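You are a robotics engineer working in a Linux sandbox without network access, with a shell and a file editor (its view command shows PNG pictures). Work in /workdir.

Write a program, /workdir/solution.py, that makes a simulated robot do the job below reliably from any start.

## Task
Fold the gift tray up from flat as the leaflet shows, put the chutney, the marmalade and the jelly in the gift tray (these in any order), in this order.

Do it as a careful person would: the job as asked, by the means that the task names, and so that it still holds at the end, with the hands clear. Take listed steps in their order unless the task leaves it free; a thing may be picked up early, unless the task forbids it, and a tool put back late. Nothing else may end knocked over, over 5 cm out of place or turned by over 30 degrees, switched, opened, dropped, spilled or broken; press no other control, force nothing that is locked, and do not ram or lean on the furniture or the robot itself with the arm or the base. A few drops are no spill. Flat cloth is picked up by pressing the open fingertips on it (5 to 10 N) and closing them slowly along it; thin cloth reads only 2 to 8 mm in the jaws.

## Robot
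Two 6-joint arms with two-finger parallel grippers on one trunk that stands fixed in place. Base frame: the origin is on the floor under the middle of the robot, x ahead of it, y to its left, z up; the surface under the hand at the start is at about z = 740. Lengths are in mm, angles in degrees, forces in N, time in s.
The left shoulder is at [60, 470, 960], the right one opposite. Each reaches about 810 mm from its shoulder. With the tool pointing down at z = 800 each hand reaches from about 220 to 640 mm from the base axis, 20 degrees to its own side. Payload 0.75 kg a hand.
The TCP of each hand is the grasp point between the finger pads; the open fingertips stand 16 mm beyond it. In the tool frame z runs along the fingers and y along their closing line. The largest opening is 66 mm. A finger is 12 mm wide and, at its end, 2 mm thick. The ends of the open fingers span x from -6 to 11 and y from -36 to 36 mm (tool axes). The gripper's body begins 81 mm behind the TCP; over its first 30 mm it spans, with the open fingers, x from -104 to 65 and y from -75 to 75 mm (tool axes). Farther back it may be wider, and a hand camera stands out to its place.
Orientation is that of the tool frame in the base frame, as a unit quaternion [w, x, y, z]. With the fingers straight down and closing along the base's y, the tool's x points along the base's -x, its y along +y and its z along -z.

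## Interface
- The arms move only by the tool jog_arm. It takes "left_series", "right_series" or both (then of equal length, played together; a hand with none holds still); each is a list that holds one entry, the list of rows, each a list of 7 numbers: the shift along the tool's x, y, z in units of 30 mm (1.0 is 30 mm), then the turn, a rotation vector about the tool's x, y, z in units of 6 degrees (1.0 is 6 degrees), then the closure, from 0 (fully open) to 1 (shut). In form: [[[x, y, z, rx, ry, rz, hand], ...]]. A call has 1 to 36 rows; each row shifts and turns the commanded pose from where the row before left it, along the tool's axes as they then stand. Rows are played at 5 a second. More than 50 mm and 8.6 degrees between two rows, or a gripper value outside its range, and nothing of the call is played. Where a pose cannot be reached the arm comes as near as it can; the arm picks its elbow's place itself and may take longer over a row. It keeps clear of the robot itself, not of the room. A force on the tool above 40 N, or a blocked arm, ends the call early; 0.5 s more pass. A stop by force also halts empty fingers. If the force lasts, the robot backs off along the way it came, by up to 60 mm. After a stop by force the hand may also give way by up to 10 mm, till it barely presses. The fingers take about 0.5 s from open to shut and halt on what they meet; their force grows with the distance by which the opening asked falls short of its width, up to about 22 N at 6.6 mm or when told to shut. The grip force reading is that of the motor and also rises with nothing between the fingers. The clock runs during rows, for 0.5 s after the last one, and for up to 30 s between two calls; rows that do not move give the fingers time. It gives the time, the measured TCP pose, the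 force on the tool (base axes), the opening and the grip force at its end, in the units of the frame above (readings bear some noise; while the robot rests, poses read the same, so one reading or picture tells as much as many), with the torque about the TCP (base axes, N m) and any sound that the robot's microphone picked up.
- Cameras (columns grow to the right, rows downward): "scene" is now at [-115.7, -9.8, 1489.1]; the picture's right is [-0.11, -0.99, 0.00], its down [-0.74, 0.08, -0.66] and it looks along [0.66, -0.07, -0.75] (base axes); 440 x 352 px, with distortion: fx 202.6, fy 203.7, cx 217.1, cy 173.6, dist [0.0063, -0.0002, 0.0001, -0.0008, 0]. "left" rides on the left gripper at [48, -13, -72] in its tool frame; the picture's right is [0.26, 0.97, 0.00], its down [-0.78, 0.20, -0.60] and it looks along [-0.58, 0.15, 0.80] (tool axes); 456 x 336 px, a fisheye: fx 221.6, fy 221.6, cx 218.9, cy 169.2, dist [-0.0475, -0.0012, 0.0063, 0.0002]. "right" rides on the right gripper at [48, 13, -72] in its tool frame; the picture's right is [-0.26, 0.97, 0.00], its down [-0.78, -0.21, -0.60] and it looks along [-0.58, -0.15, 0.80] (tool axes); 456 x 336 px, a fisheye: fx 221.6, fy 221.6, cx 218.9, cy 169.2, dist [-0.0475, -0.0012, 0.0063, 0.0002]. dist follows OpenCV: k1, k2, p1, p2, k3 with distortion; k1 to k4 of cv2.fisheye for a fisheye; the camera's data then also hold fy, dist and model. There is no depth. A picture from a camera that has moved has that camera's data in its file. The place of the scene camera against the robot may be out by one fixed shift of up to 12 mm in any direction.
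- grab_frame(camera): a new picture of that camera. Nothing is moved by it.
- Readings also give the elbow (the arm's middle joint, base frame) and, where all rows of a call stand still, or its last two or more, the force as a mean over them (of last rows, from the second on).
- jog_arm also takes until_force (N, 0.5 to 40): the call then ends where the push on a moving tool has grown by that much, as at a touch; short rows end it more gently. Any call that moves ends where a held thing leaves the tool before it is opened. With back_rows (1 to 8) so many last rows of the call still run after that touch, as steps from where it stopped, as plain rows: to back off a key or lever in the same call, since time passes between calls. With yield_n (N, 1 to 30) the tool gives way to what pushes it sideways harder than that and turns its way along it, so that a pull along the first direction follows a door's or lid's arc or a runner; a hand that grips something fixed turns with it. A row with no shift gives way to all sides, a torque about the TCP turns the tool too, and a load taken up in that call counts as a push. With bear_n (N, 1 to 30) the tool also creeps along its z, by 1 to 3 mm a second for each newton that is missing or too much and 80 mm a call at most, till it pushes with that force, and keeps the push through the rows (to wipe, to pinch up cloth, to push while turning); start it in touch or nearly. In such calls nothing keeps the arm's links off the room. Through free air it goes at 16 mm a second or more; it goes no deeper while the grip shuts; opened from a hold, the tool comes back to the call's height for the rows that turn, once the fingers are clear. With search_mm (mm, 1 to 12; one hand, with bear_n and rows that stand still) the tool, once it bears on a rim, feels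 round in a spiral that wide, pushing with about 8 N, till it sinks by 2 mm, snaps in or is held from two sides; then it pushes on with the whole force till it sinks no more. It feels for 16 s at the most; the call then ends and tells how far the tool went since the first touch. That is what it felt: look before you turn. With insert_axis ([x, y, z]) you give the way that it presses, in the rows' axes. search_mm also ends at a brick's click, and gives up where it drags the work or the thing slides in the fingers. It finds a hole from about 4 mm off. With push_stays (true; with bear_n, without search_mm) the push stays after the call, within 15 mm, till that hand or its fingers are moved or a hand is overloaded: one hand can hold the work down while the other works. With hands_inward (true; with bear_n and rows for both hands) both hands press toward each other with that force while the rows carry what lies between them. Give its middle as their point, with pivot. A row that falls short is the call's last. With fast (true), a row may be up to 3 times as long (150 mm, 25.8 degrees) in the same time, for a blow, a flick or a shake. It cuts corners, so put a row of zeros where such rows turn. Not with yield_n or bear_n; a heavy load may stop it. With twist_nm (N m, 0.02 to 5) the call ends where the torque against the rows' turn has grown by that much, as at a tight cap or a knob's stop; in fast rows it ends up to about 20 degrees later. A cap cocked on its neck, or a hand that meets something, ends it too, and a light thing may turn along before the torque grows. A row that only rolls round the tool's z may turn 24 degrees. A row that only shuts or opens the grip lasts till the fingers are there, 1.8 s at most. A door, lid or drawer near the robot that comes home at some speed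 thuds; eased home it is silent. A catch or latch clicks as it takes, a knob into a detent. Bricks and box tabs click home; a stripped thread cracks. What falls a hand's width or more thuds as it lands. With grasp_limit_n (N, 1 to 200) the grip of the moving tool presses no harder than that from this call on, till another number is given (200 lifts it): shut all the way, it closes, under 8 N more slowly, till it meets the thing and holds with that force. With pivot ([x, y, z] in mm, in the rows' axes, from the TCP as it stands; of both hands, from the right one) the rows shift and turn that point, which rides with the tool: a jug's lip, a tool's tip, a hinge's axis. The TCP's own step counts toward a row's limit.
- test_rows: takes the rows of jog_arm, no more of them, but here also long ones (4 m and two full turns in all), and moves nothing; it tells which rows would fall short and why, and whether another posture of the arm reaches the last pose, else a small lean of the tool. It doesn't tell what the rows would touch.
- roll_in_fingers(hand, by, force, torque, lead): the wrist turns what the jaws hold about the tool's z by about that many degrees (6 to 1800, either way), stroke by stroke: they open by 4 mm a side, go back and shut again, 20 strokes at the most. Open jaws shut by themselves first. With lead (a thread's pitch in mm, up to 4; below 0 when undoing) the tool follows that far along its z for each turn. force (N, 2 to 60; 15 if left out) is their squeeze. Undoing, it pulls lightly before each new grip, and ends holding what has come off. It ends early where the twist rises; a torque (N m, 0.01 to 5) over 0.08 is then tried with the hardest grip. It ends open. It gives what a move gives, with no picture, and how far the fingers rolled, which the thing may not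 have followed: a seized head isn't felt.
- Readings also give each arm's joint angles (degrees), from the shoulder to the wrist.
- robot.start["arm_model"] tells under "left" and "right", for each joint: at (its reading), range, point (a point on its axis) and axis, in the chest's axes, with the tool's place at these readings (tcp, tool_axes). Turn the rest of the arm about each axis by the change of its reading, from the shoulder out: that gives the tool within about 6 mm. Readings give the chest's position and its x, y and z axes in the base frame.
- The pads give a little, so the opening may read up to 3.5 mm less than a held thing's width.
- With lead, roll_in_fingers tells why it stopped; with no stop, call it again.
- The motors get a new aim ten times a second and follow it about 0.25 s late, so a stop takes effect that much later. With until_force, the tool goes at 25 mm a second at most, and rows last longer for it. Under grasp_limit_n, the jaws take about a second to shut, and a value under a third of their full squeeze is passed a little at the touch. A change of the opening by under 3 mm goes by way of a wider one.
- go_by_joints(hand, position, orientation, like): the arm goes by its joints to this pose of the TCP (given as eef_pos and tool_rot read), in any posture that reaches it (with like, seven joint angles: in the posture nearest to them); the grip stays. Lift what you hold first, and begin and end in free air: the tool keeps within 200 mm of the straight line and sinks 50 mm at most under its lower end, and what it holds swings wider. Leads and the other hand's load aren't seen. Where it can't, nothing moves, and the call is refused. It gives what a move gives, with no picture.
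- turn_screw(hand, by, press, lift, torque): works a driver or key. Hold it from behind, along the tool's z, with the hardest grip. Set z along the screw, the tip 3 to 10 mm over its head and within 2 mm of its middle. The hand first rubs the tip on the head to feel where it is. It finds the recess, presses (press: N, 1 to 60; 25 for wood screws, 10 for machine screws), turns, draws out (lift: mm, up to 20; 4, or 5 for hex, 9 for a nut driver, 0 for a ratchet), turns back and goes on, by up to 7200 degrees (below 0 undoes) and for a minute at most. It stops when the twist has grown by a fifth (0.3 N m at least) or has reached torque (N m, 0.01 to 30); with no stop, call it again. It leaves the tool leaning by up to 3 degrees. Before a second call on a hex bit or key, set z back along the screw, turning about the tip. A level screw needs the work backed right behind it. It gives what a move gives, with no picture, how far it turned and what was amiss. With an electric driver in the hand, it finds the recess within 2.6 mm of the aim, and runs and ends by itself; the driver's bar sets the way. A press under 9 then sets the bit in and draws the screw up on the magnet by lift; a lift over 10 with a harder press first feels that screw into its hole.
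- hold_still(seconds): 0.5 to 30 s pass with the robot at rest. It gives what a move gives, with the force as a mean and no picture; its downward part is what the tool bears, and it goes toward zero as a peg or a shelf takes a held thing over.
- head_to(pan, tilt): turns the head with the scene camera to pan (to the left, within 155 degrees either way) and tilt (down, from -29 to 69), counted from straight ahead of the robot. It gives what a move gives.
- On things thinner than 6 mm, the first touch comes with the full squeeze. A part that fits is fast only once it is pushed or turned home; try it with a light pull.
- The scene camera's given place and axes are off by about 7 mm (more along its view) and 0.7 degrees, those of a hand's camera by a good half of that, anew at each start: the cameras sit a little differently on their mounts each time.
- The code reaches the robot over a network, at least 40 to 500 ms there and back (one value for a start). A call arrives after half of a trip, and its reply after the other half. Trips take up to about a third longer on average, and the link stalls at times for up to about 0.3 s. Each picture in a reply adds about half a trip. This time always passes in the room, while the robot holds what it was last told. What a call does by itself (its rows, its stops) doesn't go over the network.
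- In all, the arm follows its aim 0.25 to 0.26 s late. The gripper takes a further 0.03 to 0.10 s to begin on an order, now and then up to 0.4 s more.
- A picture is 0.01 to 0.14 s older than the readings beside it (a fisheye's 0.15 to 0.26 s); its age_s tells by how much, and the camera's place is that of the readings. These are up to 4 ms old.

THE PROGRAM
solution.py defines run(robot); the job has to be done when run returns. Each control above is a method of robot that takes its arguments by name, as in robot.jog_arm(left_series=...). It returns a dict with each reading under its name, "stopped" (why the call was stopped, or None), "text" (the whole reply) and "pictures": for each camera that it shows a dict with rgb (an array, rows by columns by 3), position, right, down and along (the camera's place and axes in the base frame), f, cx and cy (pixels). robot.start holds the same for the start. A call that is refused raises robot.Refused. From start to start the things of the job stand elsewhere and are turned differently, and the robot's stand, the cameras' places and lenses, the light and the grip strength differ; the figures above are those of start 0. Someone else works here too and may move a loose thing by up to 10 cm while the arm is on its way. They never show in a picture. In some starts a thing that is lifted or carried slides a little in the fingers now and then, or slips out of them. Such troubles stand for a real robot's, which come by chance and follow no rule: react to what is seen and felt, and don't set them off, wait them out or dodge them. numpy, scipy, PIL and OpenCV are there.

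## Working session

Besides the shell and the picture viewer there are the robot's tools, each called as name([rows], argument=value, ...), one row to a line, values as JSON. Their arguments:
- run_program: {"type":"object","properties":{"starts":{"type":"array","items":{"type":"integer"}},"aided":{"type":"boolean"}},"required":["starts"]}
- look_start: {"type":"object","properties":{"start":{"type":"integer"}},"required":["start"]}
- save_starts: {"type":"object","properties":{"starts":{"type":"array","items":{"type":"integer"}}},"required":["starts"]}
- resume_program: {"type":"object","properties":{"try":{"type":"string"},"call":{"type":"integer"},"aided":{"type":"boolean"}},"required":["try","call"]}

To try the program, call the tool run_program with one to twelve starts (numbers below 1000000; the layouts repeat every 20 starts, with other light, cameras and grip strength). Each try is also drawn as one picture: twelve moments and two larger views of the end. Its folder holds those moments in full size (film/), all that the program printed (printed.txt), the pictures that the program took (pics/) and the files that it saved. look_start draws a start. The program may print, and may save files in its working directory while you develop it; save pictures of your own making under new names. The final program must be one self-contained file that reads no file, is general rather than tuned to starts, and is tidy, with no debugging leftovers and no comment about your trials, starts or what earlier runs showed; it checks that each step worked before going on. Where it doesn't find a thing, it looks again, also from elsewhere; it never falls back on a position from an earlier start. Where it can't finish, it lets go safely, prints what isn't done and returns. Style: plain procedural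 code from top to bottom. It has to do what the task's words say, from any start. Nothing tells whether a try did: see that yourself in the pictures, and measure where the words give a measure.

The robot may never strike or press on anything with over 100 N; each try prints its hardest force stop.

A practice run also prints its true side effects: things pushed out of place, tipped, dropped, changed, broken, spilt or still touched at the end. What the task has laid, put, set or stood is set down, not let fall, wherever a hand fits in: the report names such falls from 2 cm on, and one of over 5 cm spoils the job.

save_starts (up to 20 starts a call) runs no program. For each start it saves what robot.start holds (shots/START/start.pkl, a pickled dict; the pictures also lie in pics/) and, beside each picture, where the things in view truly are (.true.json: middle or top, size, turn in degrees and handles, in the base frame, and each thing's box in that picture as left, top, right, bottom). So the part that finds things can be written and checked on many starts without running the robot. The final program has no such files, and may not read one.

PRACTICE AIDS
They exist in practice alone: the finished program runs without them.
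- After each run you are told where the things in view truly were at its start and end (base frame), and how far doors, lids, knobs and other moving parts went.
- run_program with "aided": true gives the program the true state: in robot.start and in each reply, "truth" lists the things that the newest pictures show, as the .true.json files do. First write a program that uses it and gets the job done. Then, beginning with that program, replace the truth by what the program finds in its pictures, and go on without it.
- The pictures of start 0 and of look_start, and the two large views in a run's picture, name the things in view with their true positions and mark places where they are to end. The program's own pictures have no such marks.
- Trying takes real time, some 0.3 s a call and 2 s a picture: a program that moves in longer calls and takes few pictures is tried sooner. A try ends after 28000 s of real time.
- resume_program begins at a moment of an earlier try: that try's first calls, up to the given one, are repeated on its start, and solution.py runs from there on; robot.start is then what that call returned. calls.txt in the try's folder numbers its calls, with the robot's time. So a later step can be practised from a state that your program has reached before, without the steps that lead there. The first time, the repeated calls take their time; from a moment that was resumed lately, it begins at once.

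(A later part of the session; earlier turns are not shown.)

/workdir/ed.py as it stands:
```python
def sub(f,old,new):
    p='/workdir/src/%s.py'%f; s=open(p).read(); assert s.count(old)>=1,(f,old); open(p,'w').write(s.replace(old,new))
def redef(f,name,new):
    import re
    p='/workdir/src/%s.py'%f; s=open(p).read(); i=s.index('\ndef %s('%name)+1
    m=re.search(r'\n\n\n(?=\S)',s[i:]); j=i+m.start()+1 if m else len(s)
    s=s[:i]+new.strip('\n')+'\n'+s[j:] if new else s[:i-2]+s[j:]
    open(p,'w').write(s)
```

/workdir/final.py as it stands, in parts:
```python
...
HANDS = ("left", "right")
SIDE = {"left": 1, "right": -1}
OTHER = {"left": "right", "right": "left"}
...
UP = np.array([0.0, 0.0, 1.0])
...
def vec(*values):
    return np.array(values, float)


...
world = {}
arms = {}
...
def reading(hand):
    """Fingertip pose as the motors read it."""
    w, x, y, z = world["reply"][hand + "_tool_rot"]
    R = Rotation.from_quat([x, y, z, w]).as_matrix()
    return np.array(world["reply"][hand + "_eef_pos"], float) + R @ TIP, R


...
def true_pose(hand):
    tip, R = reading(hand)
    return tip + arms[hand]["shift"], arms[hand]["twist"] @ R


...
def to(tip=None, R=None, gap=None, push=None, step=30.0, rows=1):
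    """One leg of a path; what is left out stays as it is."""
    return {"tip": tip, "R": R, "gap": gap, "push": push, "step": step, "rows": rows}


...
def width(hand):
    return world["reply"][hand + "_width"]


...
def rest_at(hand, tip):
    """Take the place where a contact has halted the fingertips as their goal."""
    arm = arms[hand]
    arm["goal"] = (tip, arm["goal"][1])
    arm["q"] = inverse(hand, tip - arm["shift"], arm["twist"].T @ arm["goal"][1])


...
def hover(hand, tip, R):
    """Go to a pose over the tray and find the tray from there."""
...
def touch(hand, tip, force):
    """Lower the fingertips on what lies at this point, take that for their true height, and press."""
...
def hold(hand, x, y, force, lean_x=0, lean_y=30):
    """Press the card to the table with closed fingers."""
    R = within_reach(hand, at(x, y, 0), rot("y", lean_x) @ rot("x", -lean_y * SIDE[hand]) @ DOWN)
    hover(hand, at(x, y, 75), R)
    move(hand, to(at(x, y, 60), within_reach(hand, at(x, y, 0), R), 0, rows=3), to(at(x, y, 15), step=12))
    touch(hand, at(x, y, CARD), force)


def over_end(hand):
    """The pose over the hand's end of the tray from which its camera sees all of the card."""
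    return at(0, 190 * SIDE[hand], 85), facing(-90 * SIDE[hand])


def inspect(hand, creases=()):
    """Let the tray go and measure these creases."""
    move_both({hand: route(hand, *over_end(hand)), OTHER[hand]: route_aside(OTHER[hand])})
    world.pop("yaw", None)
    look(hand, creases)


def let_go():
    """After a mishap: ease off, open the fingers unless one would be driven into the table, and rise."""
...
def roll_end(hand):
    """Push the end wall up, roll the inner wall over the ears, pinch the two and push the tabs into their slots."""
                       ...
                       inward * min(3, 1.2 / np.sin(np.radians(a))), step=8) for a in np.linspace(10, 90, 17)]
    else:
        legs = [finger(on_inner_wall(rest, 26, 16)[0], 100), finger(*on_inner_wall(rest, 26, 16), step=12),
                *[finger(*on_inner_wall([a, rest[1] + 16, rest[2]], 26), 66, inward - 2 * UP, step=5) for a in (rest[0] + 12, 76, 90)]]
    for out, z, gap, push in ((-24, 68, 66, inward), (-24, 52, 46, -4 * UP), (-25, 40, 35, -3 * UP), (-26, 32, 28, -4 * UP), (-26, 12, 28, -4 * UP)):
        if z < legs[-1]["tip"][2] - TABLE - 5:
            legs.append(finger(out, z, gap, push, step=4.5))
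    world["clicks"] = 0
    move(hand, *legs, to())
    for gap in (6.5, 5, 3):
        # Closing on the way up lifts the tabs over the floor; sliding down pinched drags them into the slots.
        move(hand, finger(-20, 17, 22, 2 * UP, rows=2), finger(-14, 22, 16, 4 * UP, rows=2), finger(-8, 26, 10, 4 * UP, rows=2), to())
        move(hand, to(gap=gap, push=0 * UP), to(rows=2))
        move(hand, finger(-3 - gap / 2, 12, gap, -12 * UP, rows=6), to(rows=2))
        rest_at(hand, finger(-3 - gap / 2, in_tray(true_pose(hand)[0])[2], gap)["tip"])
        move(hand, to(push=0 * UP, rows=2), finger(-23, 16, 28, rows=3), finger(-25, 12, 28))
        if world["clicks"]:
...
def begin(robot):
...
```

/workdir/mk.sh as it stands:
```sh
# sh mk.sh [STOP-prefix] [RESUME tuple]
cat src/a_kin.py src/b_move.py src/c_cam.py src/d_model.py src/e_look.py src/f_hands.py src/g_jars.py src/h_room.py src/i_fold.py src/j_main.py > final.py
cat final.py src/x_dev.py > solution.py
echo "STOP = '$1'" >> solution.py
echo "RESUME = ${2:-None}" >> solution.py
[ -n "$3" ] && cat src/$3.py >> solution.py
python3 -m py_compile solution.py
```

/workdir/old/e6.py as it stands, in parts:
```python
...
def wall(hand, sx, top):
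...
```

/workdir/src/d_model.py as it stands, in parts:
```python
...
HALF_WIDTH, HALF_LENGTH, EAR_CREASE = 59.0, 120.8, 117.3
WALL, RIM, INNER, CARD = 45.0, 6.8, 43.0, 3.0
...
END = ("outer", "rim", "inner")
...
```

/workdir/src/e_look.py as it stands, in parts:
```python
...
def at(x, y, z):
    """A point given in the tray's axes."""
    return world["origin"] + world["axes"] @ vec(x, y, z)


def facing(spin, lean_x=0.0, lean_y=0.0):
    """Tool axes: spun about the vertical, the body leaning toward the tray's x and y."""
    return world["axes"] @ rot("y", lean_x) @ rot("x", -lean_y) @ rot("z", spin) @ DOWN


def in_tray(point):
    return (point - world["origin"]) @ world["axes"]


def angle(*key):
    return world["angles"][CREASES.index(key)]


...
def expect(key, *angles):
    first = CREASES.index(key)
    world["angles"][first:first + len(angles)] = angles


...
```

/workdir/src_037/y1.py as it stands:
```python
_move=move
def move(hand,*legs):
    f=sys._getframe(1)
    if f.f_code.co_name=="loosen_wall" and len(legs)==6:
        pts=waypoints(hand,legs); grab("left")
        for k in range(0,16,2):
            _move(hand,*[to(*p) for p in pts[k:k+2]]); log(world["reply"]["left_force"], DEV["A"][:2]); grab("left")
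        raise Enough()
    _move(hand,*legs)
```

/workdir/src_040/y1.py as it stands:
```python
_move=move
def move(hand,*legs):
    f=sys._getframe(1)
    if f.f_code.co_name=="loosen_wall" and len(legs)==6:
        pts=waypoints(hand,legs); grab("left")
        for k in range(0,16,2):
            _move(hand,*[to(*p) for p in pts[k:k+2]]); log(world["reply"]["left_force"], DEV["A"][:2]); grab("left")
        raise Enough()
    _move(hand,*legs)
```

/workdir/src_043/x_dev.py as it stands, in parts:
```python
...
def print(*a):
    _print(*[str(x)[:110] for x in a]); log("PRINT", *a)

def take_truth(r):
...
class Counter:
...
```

```bash
cd /workdir && python3 - <<'E'
from ed import *
redef('i_fold','roll_end','''def roll_end(hand):
    """Push the end wall up, roll the inner wall over the ears, pinch the two and push the tabs into their slots."""
    sy = SIDE[hand]
    hold(OTHER[hand], 0, -10 * sy, 16, lean_y=28)
    hover(hand, *over_end(hand))
    inward = -sy * world["axes"][:, 1]
    rest = vec(*[angle(name, sy) for name in END])

    def finger(out, z, gap=66, push=0 * UP, lean=0, **pace):
        """A leg for the finger nearer to the tray's middle."""
        R = facing(0, 0, sy * lean)
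        return to(at(0, sy * (HALF_LENGTH + out), z) + sy * gap / 2 * R[:, 1], R, gap, push, **pace)

    def on_inner_wall(angles, along):
        turns = np.radians(np.cumsum(angles))
        return [WALL, RIM, along] @ np.c_[np.cos(turns), np.sin(turns)] + CARD / 2 * vec(np.sin(turns[2]), 1 - np.cos(turns[2]))

    if rest[1] + rest[2] < 40:
        move(hand, finger(108, 75, 20, step=15), finger(108, 14, 20, step=12))
        touch(hand, finger(108, 0, 20)["tip"], 0)
        legs = [finger(*on_inner_wall([a, min(5, a / 5), min(5, a / 5)], INNER + 1) + [6.6, -14], 20 if a < 45 else 66,
                       inward * min(3, 1.2 / np.sin(np.radians(a))), step=8) for a in np.linspace(10, 90, 17)]
        legs += [finger(-24, 68, 66, inward, step=4.5), finger(-24, 52, 46, -4 * UP, step=4.5), finger(-25, 40, 35, -3 * UP, step=4.5)]
    else:
        # An end that has sprung back from an earlier roll needs the other finger behind its outer wall.
        z = np.clip(on_inner_wall(rest, 24)[1], 52, 62)
        legs = [finger(50, 105, 36, lean=40), finger(50, z, 36, lean=40, step=12), finger(-20, z, 36, inward, 40, step=6),
                finger(-26, 49, 35, inward - 3 * UP, 36, step=4.5)]
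    world["clicks"] = 0
    move(hand, *legs, finger(-26, 32, 28, -4 * UP, step=4.5), finger(-25, 15, 27, -2.5 * UP, step=4.5), to())
    for gap in (6.5, 5, 3):
        # Closing on the way up lifts the tabs over the floor; sliding down pinched drags them into the slots.
        move(hand, finger(-20, 17, 22, 2 * UP, rows=2), finger(-14, 22, 16, 4 * UP, rows=2), finger(-8, 26, 10, 4 * UP, rows=2), to())
        if width(hand) > 16:
            break
        move(hand, to(gap=gap, push=0 * UP), to(rows=2))
        move(hand, finger(-3 - gap / 2, 12, gap, -12 * UP, rows=6), to(rows=2))
        rest_at(hand, finger(-3 - gap / 2, in_tray(true_pose(hand)[0])[2], gap)["tip"])
        move(hand, to(push=0 * UP, rows=2), finger(-23, 18, 28, rows=3), finger(-25, 15, 28))
        if world["clicks"]:
            break
    move(hand, finger(-30, 20, 40, rows=2), finger(-30, 60, 48, step=12))
    expect(("outer", sy), *([90, 90, 90] if world["clicks"] else [50, 54, 45]))
''')
E
cat src/y1.py; grep -n "" runs/044_start156/calls.txt | sed -n 309,316p | cut -c1-100; grep -n "" runs/044_start178/calls.txt | head -3 | cut -c1-100; grep -E "== roll|roll_end" runs/044_start178/log.txt | cut -c1-90
```

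```text
_move_both = move_both
def move_both(paths):
    if len(paths) == 2 and len(paths["left"]) > 25:
        out = []
        for l, r in zip(paths["left"], paths["right"]):
            _move_both({"left": [l], "right": [r]})
            R = world["reply"]
            log("ROW", np.round(R["left_force"]).astype(int), np.round(R["right_force"]).astype(int), arms["right"]["way"].round(1), DEV["A"][:2].round())
    else: _move_both(paths)
309:309 833.0 s jog_arm
310:310 834.6 s jog_arm
311:311 841.0 s jog_arm
312:312 841.1 s grab_frame
313:313 843.3 s go_by_joints
314:314 844.1 s jog_arm
315:315 845.0 s go_by_joints
316:316 845.9 s jog_arm
1:1 1.2 s go_by_joints
2:2 2.2 s go_by_joints
3:3 6.4 s jog_arm
== roll the left end in call 185 t=481
#195 roll_end:17 l[2 241 14] e[2 2 0] w20 | 
#198 roll_end:28 l[2 145 84] e[2 36 72] w66 | Lo=90 Lr=11 Li=8 
#199 roll_end:28 l[1 109 10] e[1 0 -2] w28 | fl=89 Lo=88 Lr=98 Li=56 
#200 roll_end:31 l[-1 117 20] e[-1 0 -6] w10 | Lr=71 Li=108 !! ['stopped in row 7 (left ha
#201 roll_end:31 r[-4 -8 3] e[-2 -3 0] w0 | Lr=77 Li=102 
#202 roll_end:31 l[-1 118 26] e[-1 0 0] w10 | 
#203 roll_end:32 l[0 118 28] e[0 0 2] w9 | Lr=78 
#204 roll_end:33 l[1 117 25] e[1 -1 13] w9 | Lo=90 Li=101 !! ['heard: click, click']
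#205 roll_end:35 l[1 109 13] e[1 -1 1] w28 | Lr=80 Li=99 
#206 roll_end:38 l[2 114 60] e[2 -1 0] w28 | 
== roll the right end in call 228 t=600
#238 roll_end:17 r[-2 -241 13] e[-2 -2 -1] w20 | 
#241 roll_end:28 r[0 -147 85] e[0 -39 73] w66 | nr=89 Ro=85 Rr=14 Ri=9 @[395 2 2] 
#242 roll_end:28 r[-4 -107 10] e[-4 2 -2] w29 | Ro=88 Rr=98 Ri=58 
#243 roll_end:31 r[2 -113 32] e[2 5 6] w11 | Rr=71 Ri=105 !! ['stopped in row 7 (right han
#244 roll_end:31 l[11 14 0] e[-2 4 -3] w0 | 
#245 roll_end:31 r[2 -113 32] e[2 5 6] w11 | 
#246 roll_end:32 r[0 -114 30] e[0 4 4] w8 | Ro=90 Ri=110 
#247 roll_end:33 r[1 -113 28] e[1 5 16] w9 | Rr=80 Ri=100 !! ['heard: click, click']
#248 roll_end:35 r[2 -109 15] e[2 1 3] w28 | Ri=98 
#249 roll_end:38 r[1 -112 63] e[1 3 3] w28 | 
```

```bash
cd /workdir && sed -i 's/finger(-25, 15, 27, -2.5/finger(-25, 15, 28, -2.5/' src/i_fold.py && cat > src/y2.py <<'E'

def run(robot):
    robot = Counter(robot); begin(robot); world["reply"] = robot.start; take_truth(robot.start)
    for h in HANDS: arms[h]["command"] = reading(h); arms[h]["gap"] = min(66, width(h))
    hand = "right" if world["seated"] else "left"; sy = SIDE[hand]; end = [(name, sy) for name in END]
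    let_go(); expect(("outer", sy), 50, 54, 45); world["clicks"] = 0
    inspect(hand, end)
    try:
        roll_end(hand); inspect(hand, end)
    except Trouble as t: print(t)
E
sh mk.sh "" '("044_start156",283)' y2
```

```text
(no output)
```

resume_program(try="044_start156", call=312, aided=true)

```text
start 156: the program ran to its end; ended at 914 s after 36 calls; force stops 0; side effects: none; picture: runs/045_start156/film.png
truly, at the start (base frame, mm): gift tray middle [479.0, -100.0, 741.0], turned -90.0 degrees; chutney middle [476.0, 433.0, 771.0], turned 82.0 degrees; gift tray inside top [483.0, -100.0, 743.0], turned -90.0 degrees; marmalade middle [663.0, -235.0, 771.0], turned 56.0 degrees; jelly middle [519.0, -344.0, 771.0], turned 169.0 degrees; gift tray left front ear middle [399.0, 43.0, 741.0], turned to -0.0 degrees (shut 90.0, open 0.0); gift tray right front ear middle [398.0, -243.0, 741.0], turned to 0.0 degrees (shut 90.0, open 0.0); gift tray left inner wall middle [480.0, 94.0, 741.0], turned to -0.0 degrees (shut 90.0, open 0.0); gift tray left wall top middle [479.0, 69.0, 741.0], turned to -0.0 degrees (shut 90.0, open 0.0); gift tray left outer wall middle [479.0, 43.0, 741.0], turned to 0.0 degrees (shut 90.0, open 0.0); gift tray front wall middle [397.0, -100.0, 741.0], turned to -0.0 degrees (shut 90.0, open 0.0); gift tray right outer wall middle [478.0, -244.0, 741.0], turned to 0.0 degrees (shut 90.0, open 0.0); gift tray right wall top middle [478.0, -270.0, 741.0], turned to -0.0 degrees (shut 90.0, open 0.0); gift tray right inner wall middle [478.0, -295.0, 741.0], turned to -0.0 degrees (shut 90.0, open 0.0); gift tray left back ear middle [560.0, 42.0, 741.0], turned to 0.0 degrees (shut 90.0, open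 0.0); gift tray right back ear middle [558.0, -244.0, 741.0], turned to -0.0 degrees (shut 90.0, open 0.0)
truly, at the end (base frame, mm): gift tray middle [395.0, -4.0, 741.0], turned -72.0 degrees; chutney middle [476.0, 433.0, 771.0], turned 82.0 degrees; gift tray inside top [399.0, -3.0, 743.0], turned -72.0 degrees; marmalade middle [663.0, -235.0, 771.0], turned 56.0 degrees; jelly middle [612.0, -343.0, 771.0], turned 166.0 degrees; gift tray right wall top middle [441.0, -146.0, 781.0], turned to 25.8 degrees (shut 90.0, open 0.0); gift tray right inner wall middle [435.0, -127.0, 792.0], turned to 79.4 degrees (shut 90.0, open 0.0); gift tray right outer wall middle [437.0, -132.0, 759.0], turned to 52.3 degrees (shut 90.0, open 0.0); gift tray right back ear middle [465.0, -106.0, 764.0], turned to 88.3 degrees (shut 90.0, open 0.0); gift tray right front ear middle [400.0, -128.0, 763.0], turned to 86.9 degrees (shut 90.0, open 0.0); gift tray back wall middle [453.0, 14.0, 764.0], turned to 86.6 degrees (shut 90.0, open 0.0); gift tray front wall middle [339.0, -22.0, 764.0], turned to 89.9 degrees (shut 90.0, open 0.0); gift tray left wall top middle [359.0, 108.0, 787.0], turned to 89.9 degrees (shut 90.0, open 0.0); gift tray left inner wall middle [360.0, 104.0, 764.0], turned to 89.2 degrees (shut 90.0, open 0.0); gift tray left back ear middle [392.0, 118.0, 764.0], turned to 89.5 degrees (shut 90.0, open 0.0); gift tray left front ear middle [327.0, 97.0, 763.0], turned to 89.5 degrees (shut 90.0, open 0.0)
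truly, parts that move: gift tray left front ear turns from 90 (shut) to 0 (open) degrees: -0 at the start, -76.4 to 165.9 on the way, 89.5 at the end; gift tray right front ear turns from 90 (shut) to 0 (open) degrees: 0 at the start, -76.4 to 167.4 on the way, 86.9 at the end; gift tray left inner wall turns from 90 (shut) to 0 (open) degrees: -0 at the start, -0 to 110 on the way, 89.2 at the end; gift tray left wall top turns from 90 (shut) to 0 (open) degrees: -0 at the start, -0.1 to 98.1 on the way, 89.9 at the end; gift tray left outer wall turns from 90 (shut) to 0 (open) degrees: 0 at the start, 0 to 90.7 on the way, 89.3 at the end; gift tray front wall turns from 90 (shut) to 0 (open) degrees: -0 at the start, -0 to 160.3 on the way, 89.9 at the end; gift tray right outer wall turns from 90 (shut) to 0 (open) degrees: 0 at the start, 0 to 90.6 on the way, 52.3 at the end; gift tray right wall top turns from 90 (shut) to 0 (open) degrees: -0 at the start, -1.6 to 71 on the way, 25.8 at the end
```

```bash
cd /workdir && grep -E "look|roll_end|PRINT|Error" runs/045*/log.txt | cut -c1-130; sh mk.sh "" '("044_start178",185)' y2
```

```text
  look 66 r 187 0.93 err[ 4  0 -1] dz0.5 tw [ 0.8 -2.1] Ro=42(48) Rr=46(18) Ri=50(75)
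  look 67 l 81 0.98 err[ 9  7 -1] dz-4.3 tw [ 4.3 -1.6] Rr=44(18) Ri=48(75)
  look 68 r 125 0.96 err[ 3  5 -1] dz-0.4 tw [ 0.8 -1.7] Rr=44(18) Ri=49(75)
#299 roll_end:29 r[1 -113 41] e[1 -3 26] w36 | nr=89 Ro=83 Rr=30 Ri=80 @[397 -6 18] 
#300 roll_end:29 r[-2 -115 13] e[-2 -5 -2] w28 | Ro=87 Rr=45 Ri=107 
#301 roll_end:32 r[2 -122 32] e[2 -4 6] w10 | fr=90 Ro=91 Rr=50 Ri=124 
#302 roll_end:35 r[2 -122 30] e[2 -4 4] w8 | Rr=54 
#303 roll_end:36 r[4 -122 18] e[4 -5 6] w8 | Rr=60 Ri=119 
#304 roll_end:38 r[3 -114 17] e[3 -5 2] w25 | Rr=46 Ri=108 
#305 roll_end:32 r[2 -121 28] e[2 -3 2] w11 | Rr=50 Ri=123 !! ['stopped in row 7 (right hand): the held thing left the tool; the c
#306 roll_end:32 l[4 14 0] e[-4 6 -3] w0 | 
#307 roll_end:32 r[1 -121 28] e[1 -3 2] w11 | 
#308 roll_end:35 r[1 -122 26] e[1 -4 0] w8 | Rr=56 
#309 roll_end:36 r[3 -122 20] e[3 -4 8] w8 | Rr=60 Ri=119 
#310 roll_end:38 r[5 -113 18] e[5 -4 3] w25 | Rr=45 Ri=107 
#311 roll_end:32 r[1 -122 25] e[1 -4 -1] w22 | Ro=89 Rr=50 Ri=112 !! ['stopped in row 7 (right hand): the held thing left the tool
#312 roll_end:32 l[3 14 0] e[-5 6 -3] w0 | Ro=91 Rr=55 Ri=122 
#313 roll_end:32 r[1 -120 29] e[1 -2 3] w14 | Rr=52 Ri=115 
#314 roll_end:35 r[1 -122 28] e[1 -4 2] w9 | Rr=56 Ri=122 
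#315 roll_end:36 r[1 -122 10] e[1 -4 -2] w9 | Rr=60 Ri=119 
#316 roll_end:38 r[2 -114 18] e[2 -4 3] w28 | Ro=87 Rr=47 Ri=104 
#317 roll_end:41 r[1 -115 61] e[1 0 1] w48 | nr=87 fr=88 Ro=52 Rr=26 Ri=79 
  look 69 r 191 0.93 err[ 4  3 -1] dz0.5 tw [ 0.7 -2.1] Ro=46(52) Rr=59(26) Ri=50(79)
```

resume_program(try="044_start178", call=199, aided=true)

```text
start 178: the program ran to its end; ended at 586 s after 25 calls; force stops 0; side effects: none; picture: runs/046_start178/film.png
truly, at the start (base frame, mm): gift tray middle [411.0, -17.0, 741.0], turned 106.0 degrees; chutney middle [375.0, 279.0, 771.0], turned -169.0 degrees; gift tray inside top [407.0, -19.0, 743.0], turned 106.0 degrees; marmalade middle [282.0, -239.0, 771.0], turned -169.0 degrees; jelly middle [401.0, -389.0, 771.0], turned -66.0 degrees; gift tray right outer wall middle [371.0, 120.0, 741.0], turned to 0.0 degrees (shut 90.0, open 0.0); gift tray right back ear middle [294.0, 97.0, 741.0], turned to -0.0 degrees (shut 90.0, open 0.0); gift tray right wall top middle [364.0, 145.0, 741.0], turned to -0.0 degrees (shut 90.0, open 0.0); gift tray right inner wall middle [356.0, 169.0, 741.0], turned to -0.0 degrees (shut 90.0, open 0.0); gift tray right front ear middle [448.0, 142.0, 741.0], turned to 0.0 degrees (shut 90.0, open 0.0); gift tray back wall middle [332.0, -40.0, 741.0], turned to -0.0 degrees (shut 90.0, open 0.0); gift tray left back ear middle [374.0, -177.0, 741.0], turned to 0.0 degrees (shut 90.0, open 0.0); gift tray front wall middle [489.0, 5.0, 741.0], turned to -0.0 degrees (shut 90.0, open 0.0); gift tray left wall top middle [458.0, -180.0, 741.0], turned to -0.0 degrees (shut 90.0, open 0.0); gift tray left inner wall middle [465.0, -204.0, 741.0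], turned to -0.0 degrees (shut 90.0, open 0.0); gift tray left outer wall middle [451.0, -155.0, 741.0], turned to 0.0 degrees (shut 90.0, open 0.0)
truly, at the end (base frame, mm): gift tray middle [398.0, -14.0, 741.0], turned 92.0 degrees; chutney middle [371.0, 340.0, 771.0], turned -160.0 degrees; gift tray inside top [394.0, -14.0, 743.0], turned 92.0 degrees; marmalade middle [295.0, -311.0, 771.0], turned 178.0 degrees; jelly middle [401.0, -389.0, 771.0], turned -66.0 degrees; gift tray right wall top middle [393.0, 103.0, 787.0], turned to 79.6 degrees (shut 90.0, open 0.0); gift tray right outer wall middle [393.0, 107.0, 764.0], turned to 89.4 degrees (shut 90.0, open 0.0); gift tray right inner wall middle [393.0, 100.0, 766.0], turned to 99.4 degrees (shut 90.0, open 0.0); gift tray right front ear middle [428.0, 105.0, 765.0], turned to 89.5 degrees (shut 90.0, open 0.0); gift tray front wall middle [458.0, -12.0, 764.0], turned to 86.0 degrees (shut 90.0, open 0.0); gift tray back wall middle [337.0, -17.0, 764.0], turned to 86.4 degrees (shut 90.0, open 0.0); leaflet middle [664.0, 135.0, 873.0], turned -85.0 degrees; gift tray left front ear middle [437.0, -130.0, 765.0], turned to 89.8 degrees (shut 90.0, open 0.0); gift tray left back ear middle [367.0, -136.0, 764.0], turned to 82.7 degrees (shut 90.0, open 0.0); gift tray left inner wall middle [405.0, -209.0, 743.0], turned to -0.0 degrees (shut 90.0, open 0.0); gift tray left outer wall middle [403.0, -158.0, 742.0], turned to 0.9 degrees (shut 90.0, open 0.0)
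truly, parts that move: gift tray right outer wall turns from 90 (shut) to 0 (open) degrees: 0 at the start, 0 to 90.4 on the way, 89.4 at the end; gift tray right back ear turns from 90 (shut) to 0 (open) degrees: -0 at the start, -76.1 to 170.7 on the way, 89.5 at the end; gift tray right wall top turns from 90 (shut) to 0 (open) degrees: -0 at the start, -0 to 98.1 on the way, 79.6 at the end; gift tray right inner wall turns from 90 (shut) to 0 (open) degrees: -0 at the start, -0 to 109 on the way, 99.4 at the end; gift tray right front ear turns from 90 (shut) to 0 (open) degrees: 0 at the start, -69.4 to 172 on the way, 89.5 at the end; gift tray back wall turns from 90 (shut) to 0 (open) degrees: -0 at the start, -0 to 160.2 on the way, 86.4 at the end; gift tray left back ear turns from 90 (shut) to 0 (open) degrees: 0 at the start, -76.1 to 160 on the way, 82.7 at the end; gift tray front wall turns from 90 (shut) to 0 (open) degrees: -0 at the start, -0 to 159.3 on the way, 86 at the end
```

```bash
cd /workdir && grep -E "look|roll_end|PRINT|Error" runs/046*/log.txt | cut -c1-130
```

```text
  look 44 l 143 0.95 err[-1 -2  1] dz-1.3 tw [ 3.7 -2.8] Lo=49(49) Lr=49(54) Li=36(26)
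  look 45 r 51 0.98 err[-3  2  0] dz0.2 tw [0.5 2. ] 
  look 46 l 123 0.98 err[ 0 -3  1] dz-0.6 tw [ 3.5 -2.7] 
#200 roll_end:29 l[3 114 39] e[3 5 24] w36 | fl=91 Lo=87 Lr=75 Li=34 @[398 -15 2] 
#201 roll_end:29 l[-3 108 14] e[-3 -2 -1] w28 | fl=89 Lr=98 Li=55 
#202 roll_end:32 l[-5 117 17] e[-5 -1 -9] w13 | Lo=90 Lr=70 Li=108 !! ['stopped in row 7 (left hand): the held thing left the tool
#203 roll_end:32 r[-3 -6 3] e[-2 -3 0] w0 | 
#204 roll_end:32 l[-4 117 21] e[-4 -1 -5] w10 | 
#205 roll_end:35 l[-4 117 22] e[-4 -1 -4] w8 | 
#206 roll_end:36 l[-4 117 21] e[-4 -1 9] w9 | Lr=80 Li=101 !! ['heard: click, click']
#207 roll_end:38 l[2 108 17] e[2 -2 2] w29 | 
#208 roll_end:41 l[1 114 60] e[1 0 0] w48 | 
  look 47 l 187 0.96 err[-3 -2  1] dz-1.2 tw [ 3.8 -2.5] Lo=90(89) Lr=90(80) Li=90(99)
```

```bash
cd /workdir && python3 - <<'E'
from ed import *
sub('i_fold','''finger(-25, 40, 35, -3 * UP, step=4.5)]
''','''finger(-25, 40, 35, -3 * UP, step=4.5),
                 finger(-26, 32, 28, -4 * UP, step=4.5), finger(-25, 15, 28, -2.5 * UP, step=4.5)]
''')
sub('i_fold','''                finger(-26, 49, 35, inward - 3 * UP, 36, step=4.5)]''','''                finger(-12, 52, 19, inward - 4 * UP, 40, rows=4), finger(-12, 42, 15, -10 * UP, 20, rows=4), finger(-12, 30, 15, -10 * UP, step=3)]''')
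sub('i_fold','''move(hand, *legs, finger(-26, 32, 28, -4 * UP, step=4.5), finger(-25, 15, 28, -2.5 * UP, step=4.5), to())''','''move(hand, *legs, to())''')
E
sh mk.sh "" '("044_start156",283)' y2
```

```text
(no output)
```

resume_program(try="044_start156", call=312, aided=true)

```text
start 156: the program ran to its end; ended at 911 s after 32 calls; force stops 0; side effects: none; picture: runs/047_start156/film.png
truly, at the start (base frame, mm): gift tray middle [479.0, -100.0, 741.0], turned -90.0 degrees; chutney middle [476.0, 433.0, 771.0], turned 82.0 degrees; gift tray inside top [483.0, -100.0, 743.0], turned -90.0 degrees; marmalade middle [663.0, -235.0, 771.0], turned 56.0 degrees; jelly middle [519.0, -344.0, 771.0], turned 169.0 degrees; gift tray left front ear middle [399.0, 43.0, 741.0], turned to -0.0 degrees (shut 90.0, open 0.0); gift tray right front ear middle [398.0, -243.0, 741.0], turned to 0.0 degrees (shut 90.0, open 0.0); gift tray left inner wall middle [480.0, 94.0, 741.0], turned to -0.0 degrees (shut 90.0, open 0.0); gift tray left wall top middle [479.0, 69.0, 741.0], turned to -0.0 degrees (shut 90.0, open 0.0); gift tray left outer wall middle [479.0, 43.0, 741.0], turned to 0.0 degrees (shut 90.0, open 0.0); gift tray front wall middle [397.0, -100.0, 741.0], turned to -0.0 degrees (shut 90.0, open 0.0); gift tray right outer wall middle [478.0, -244.0, 741.0], turned to 0.0 degrees (shut 90.0, open 0.0); gift tray right wall top middle [478.0, -270.0, 741.0], turned to -0.0 degrees (shut 90.0, open 0.0); gift tray right inner wall middle [478.0, -295.0, 741.0], turned to -0.0 degrees (shut 90.0, open 0.0); gift tray left back ear middle [560.0, 42.0, 741.0], turned to 0.0 degrees (shut 90.0, open 0.0); gift tray right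 back ear middle [558.0, -244.0, 741.0], turned to -0.0 degrees (shut 90.0, open 0.0)
truly, at the end (base frame, mm): gift tray middle [395.0, -4.0, 741.0], turned -72.0 degrees; chutney middle [476.0, 433.0, 771.0], turned 82.0 degrees; gift tray inside top [399.0, -3.0, 743.0], turned -72.0 degrees; marmalade middle [663.0, -235.0, 771.0], turned 56.0 degrees; jelly middle [612.0, -343.0, 771.0], turned 166.0 degrees; gift tray right wall top middle [440.0, -146.0, 781.0], turned to 25.9 degrees (shut 90.0, open 0.0); gift tray right inner wall middle [434.0, -127.0, 792.0], turned to 79.4 degrees (shut 90.0, open 0.0); gift tray right outer wall middle [436.0, -132.0, 759.0], turned to 52.2 degrees (shut 90.0, open 0.0); gift tray right back ear middle [464.0, -106.0, 764.0], turned to 88.1 degrees (shut 90.0, open 0.0); gift tray right front ear middle [399.0, -127.0, 763.0], turned to 86.9 degrees (shut 90.0, open 0.0); gift tray back wall middle [453.0, 15.0, 764.0], turned to 86.4 degrees (shut 90.0, open 0.0); gift tray front wall middle [339.0, -22.0, 764.0], turned to 89.7 degrees (shut 90.0, open 0.0); gift tray left wall top middle [359.0, 108.0, 787.0], turned to 89.9 degrees (shut 90.0, open 0.0); gift tray left inner wall middle [360.0, 105.0, 764.0], turned to 89.2 degrees (shut 90.0, open 0.0); gift tray left back ear middle [392.0, 119.0, 764.0], turned to 89.5 degrees (shut 90.0, open 0.0); gift tray left front ear middle [327.0, 98.0, 763.0], turned to 89.5 degrees (shut 90.0, open 0.0)
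truly, parts that move: gift tray left front ear turns from 90 (shut) to 0 (open) degrees: -0 at the start, -0 to 89.5 on the way, 89.5 at the end; gift tray right front ear turns from 90 (shut) to 0 (open) degrees: 0 at the start, 0 to 90 on the way, 86.9 at the end; gift tray left inner wall turns from 90 (shut) to 0 (open) degrees: -0 at the start, -0 to 89.5 on the way, 89.2 at the end; gift tray left wall top turns from 90 (shut) to 0 (open) degrees: -0 at the start, -0 to 89.9 on the way, 89.9 at the end; gift tray left outer wall turns from 90 (shut) to 0 (open) degrees: 0 at the start, 0 to 90.7 on the way, 89.3 at the end; gift tray front wall turns from 90 (shut) to 0 (open) degrees: -0 at the start, -0 to 89.8 on the way, 89.7 at the end; gift tray right outer wall turns from 90 (shut) to 0 (open) degrees: 0 at the start, 0 to 90.6 on the way, 52.2 at the end; gift tray right wall top turns from 90 (shut) to 0 (open) degrees: -0 at the start, -0 to 60.3 on the way, 25.9 at the end
```

```bash
cd /workdir && grep -E "look|roll_end|PRINT|Error" runs/047*/log.txt | cut -c1-130; for s in 161 172 175 177; do echo "-- $s"; grep -B3 "PRINT.*\(40 N\|raise.*not done\)" runs/044_start$s/log.txt | cut -c1-175; done
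```

```text
  look 66 r 187 0.94 err[ 3  0 -1] dz0.6 tw [ 0.8 -2.1] Ro=42(48) Rr=46(18) Ri=49(75)
  look 67 l 88 0.98 err[ 9  7 -1] dz-4.0 tw [ 4.1 -1.7] Rr=44(18) Ri=48(75)
  look 68 r 124 0.97 err[ 2  3 -1] dz0.3 tw [ 0.6 -1.7] Rr=44(18) Ri=48(75)
#299 roll_end:30 r[0 -116 44] e[0 1 14] w32 | nr=89 Ro=81 Rr=29 Ri=80 
#300 roll_end:30 r[-3 -120 19] e[-3 -4 -11] w14 | Ro=90 Rr=52 Ri=119 
#301 roll_end:33 r[1 -121 28] e[1 -3 2] w10 | fr=90 Rr=54 Ri=122 
#302 roll_end:36 r[1 -121 27] e[1 -3 1] w8 | Rr=57 
#303 roll_end:37 r[4 -121 16] e[4 -3 4] w8 | Rr=60 Ri=119 
#304 roll_end:39 r[5 -112 16] e[5 -3 1] w29 | Ro=87 Rr=43 Ri=108 @[395 -3 18] 
#305 roll_end:33 r[2 -120 29] e[2 -3 3] w9 | Ro=91 Rr=54 Ri=122 
#306 roll_end:36 r[2 -121 29] e[2 -3 3] w8 | Rr=57 
#307 roll_end:37 r[4 -121 20] e[4 -3 8] w8 | Rr=60 Ri=119 
#308 roll_end:39 r[3 -112 17] e[3 -3 2] w28 | Ro=87 Rr=47 Ri=105 
#309 roll_end:33 r[1 -120 27] e[1 -2 1] w10 | Ro=91 Rr=53 Ri=122 
#310 roll_end:36 r[1 -120 27] e[1 -3 1] w8 | Rr=57 
#311 roll_end:37 r[2 -121 25] e[2 -3 13] w8 | Rr=60 Ri=119 
#312 roll_end:39 r[2 -112 17] e[2 -2 2] w27 | Ro=88 Rr=41 Ri=112 
#313 roll_end:42 r[1 -114 60] e[1 0 0] w48 | nr=87 fr=88 Ro=52 Rr=26 Ri=79 
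  look 69 r 191 0.94 err[ 3  1 -1] dz0.2 tw [ 0.7 -2. ] Ro=48(52) Rr=56(26) Ri=49(79)
-- 161
  touch l 7.6
#89 raise_wall:16 l[67 80 9] e[0 0 2] w66 | F=21 
#90 raise_wall:17 l[1 80 34] e[8 0 17] w66 r[-8 -3 8] e[2 4 5] w0 | F=133 !! ['stopped in row 28 (right hand): the force on the tool passed its limit at 40 N (the readings are
PRINT raise the far wall: stopped in row 28 (right hand): the force on the tool passed its limit at 40 N (the readings are from after the stop); the commanded pose is now the 
--
#173 fold_ears:21 l[83 103 80] e[3 3 0] w0 | F=86 
#174 fold_ears:15 l[-108 130 14] e[-2 2 0] w0 | 
#175 fold_ears:16 l[-21 124 7] e[26 35 -3] w0 | nl=93 @[399 -13 3] !! ['stopped in row 27 (right hand): the force on the tool passed its limit at 40 N (the readings are from a
PRINT fold the left ears in: stopped in row 27 (right hand): the force on the tool passed its limit at 40 N (the readings are from after the stop); the commanded pose is now t
-- 172
  touch l 5.9
#109 raise_wall:16 l[66 80 9] e[-1 -1 2] w66 | F=22 
#110 raise_wall:17 l[26 80 41] e[32 0 24] w66 r[-4 5 7] e[-3 3 4] w0 | F=48 @[373 -1 8] !! ['stopped in row 15 (right hand): the force on the tool passed its limit at 40 N (th
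PRINT raise the far wall: stopped in row 15 (right hand): the force on the tool passed its limit at 40 N (the readings are from after the stop); the commanded pose is now the 
-- 175
#132 inspect:2 l[5 177 105] e[5 -13 20] w66 r[-61 -446 220] e[2 -1 0] w66 | 
#133 inspect:2 l[0 189 84] e[0 -1 -1] w66 r[-61 -446 220] e[2 -1 0] w66 | 
  look 31 l 121 0.72 err[-3  1 -1] dz0.4 tw [ 3.1 -1.9] N=12(14) F=72(73) fr=-36(-0) fl=-36(-0)
PRINT raise the far wall: not done yet
--
  touch l 9.9
#157 raise_wall:16 l[40 82 38] e[2 1 -1] w66 | F=76 
#158 raise_wall:17 l[2 76 40] e[9 -4 23] w66 r[-1 6 7] e[0 3 4] w0 | F=83 @[377 -6 4] !! ['stopped in row 20 (right hand): the force on the tool passed its limit at 40 N (the 
PRINT raise the far wall: stopped in row 20 (right hand): the force on the tool passed its limit at 40 N (the readings are from after the stop); the commanded pose is now the 
--
#197 touch:9 r[1 -60 3] e[1 0 0] w0 | 
  touch r 1.3
#198 slide_tray:16 l[6 61 4] e[-22 -8 1] w0 r[1 -57 4] e[-13 -5 1] w0 | !! ['stopped in row 3 (right hand): the force on the tool passed its limit at 40 N (the readings are fr
PRINT raise the near wall: stopped in row 3 (right hand): the force on the tool passed its limit at 40 N (the readings are from after the stop); the commanded pose is now the 
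-- 177
  touch l 2.9
#149 raise_wall:16 l[-69 30 9] e[-1 0 0] w66 | 
#150 raise_wall:17 l[-37 30 39] e[-42 0 19] w66 r[-3 -52 7] e[2 1 4] w0 | N=47 @[405 -25 -2] !! ['stopped in row 14 (right hand): the force on the tool passed its limit at 40 
PRINT raise the near wall: stopped in row 14 (right hand): the force on the tool passed its limit at 40 N (the readings are from after the stop); the commanded pose is now the
```

```bash
cd /workdir; ls; wc -l src/*.py; cat mk.sh
```

```text
__pycache__
col.npy
col.py
dry.py
e.py
ed.py
ends.py
final.py
fing.py
fing2.py
geo.py
jarsnaps.pkl
jl.py
lg.sh
lib.py
mk.sh
mont.py
old
ortho.py
pics
pv.py
r1.txt
r2.txt
rect.py
runs
sc.py
shots
solution.py
src
src_037
src_040
src_043
start0
sv.py
sysid.py
sysid2.py
t1.py
t10.py
t11.py
t12.py
t13.py
t14.py
t15.py
t16.py
t17.py
t18.py
t19.py
t2.py
t20.py
t21.py
t22.py
t23.py
t24.py
t25.py
t26.py
t27.py
t28.py
t29.py
t3.py
t30.py
t31.py
t32.py
t33.py
t34.py
t4.py
t5.py
t6.py
t7.py
t8.py
t9.py
top.py
top2.py
v
  105 src/a_kin.py
  170 src/b_move.py
   43 src/c_cam.py
  206 src/d_model.py
  241 src/e_look.py
   64 src/f_hands.py
  148 src/g_jars.py
   94 src/h_room.py
  159 src/i_fold.py
   83 src/j_main.py
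  115 src/x_dev.py
   10 src/y1.py
   10 src/y2.py
 1448 total
# sh mk.sh [STOP-prefix] [RESUME tuple]
cat src/a_kin.py src/b_move.py src/c_cam.py src/d_model.py src/e_look.py src/f_hands.py src/g_jars.py src/h_room.py src/i_fold.py src/j_main.py > final.py
cat final.py src/x_dev.py > solution.py
echo "STOP = '$1'" >> solution.py
echo "RESUME = ${2:-None}" >> solution.py
[ -n "$3" ] && cat src/$3.py >> solution.py
python3 -m py_compile solution.py
```

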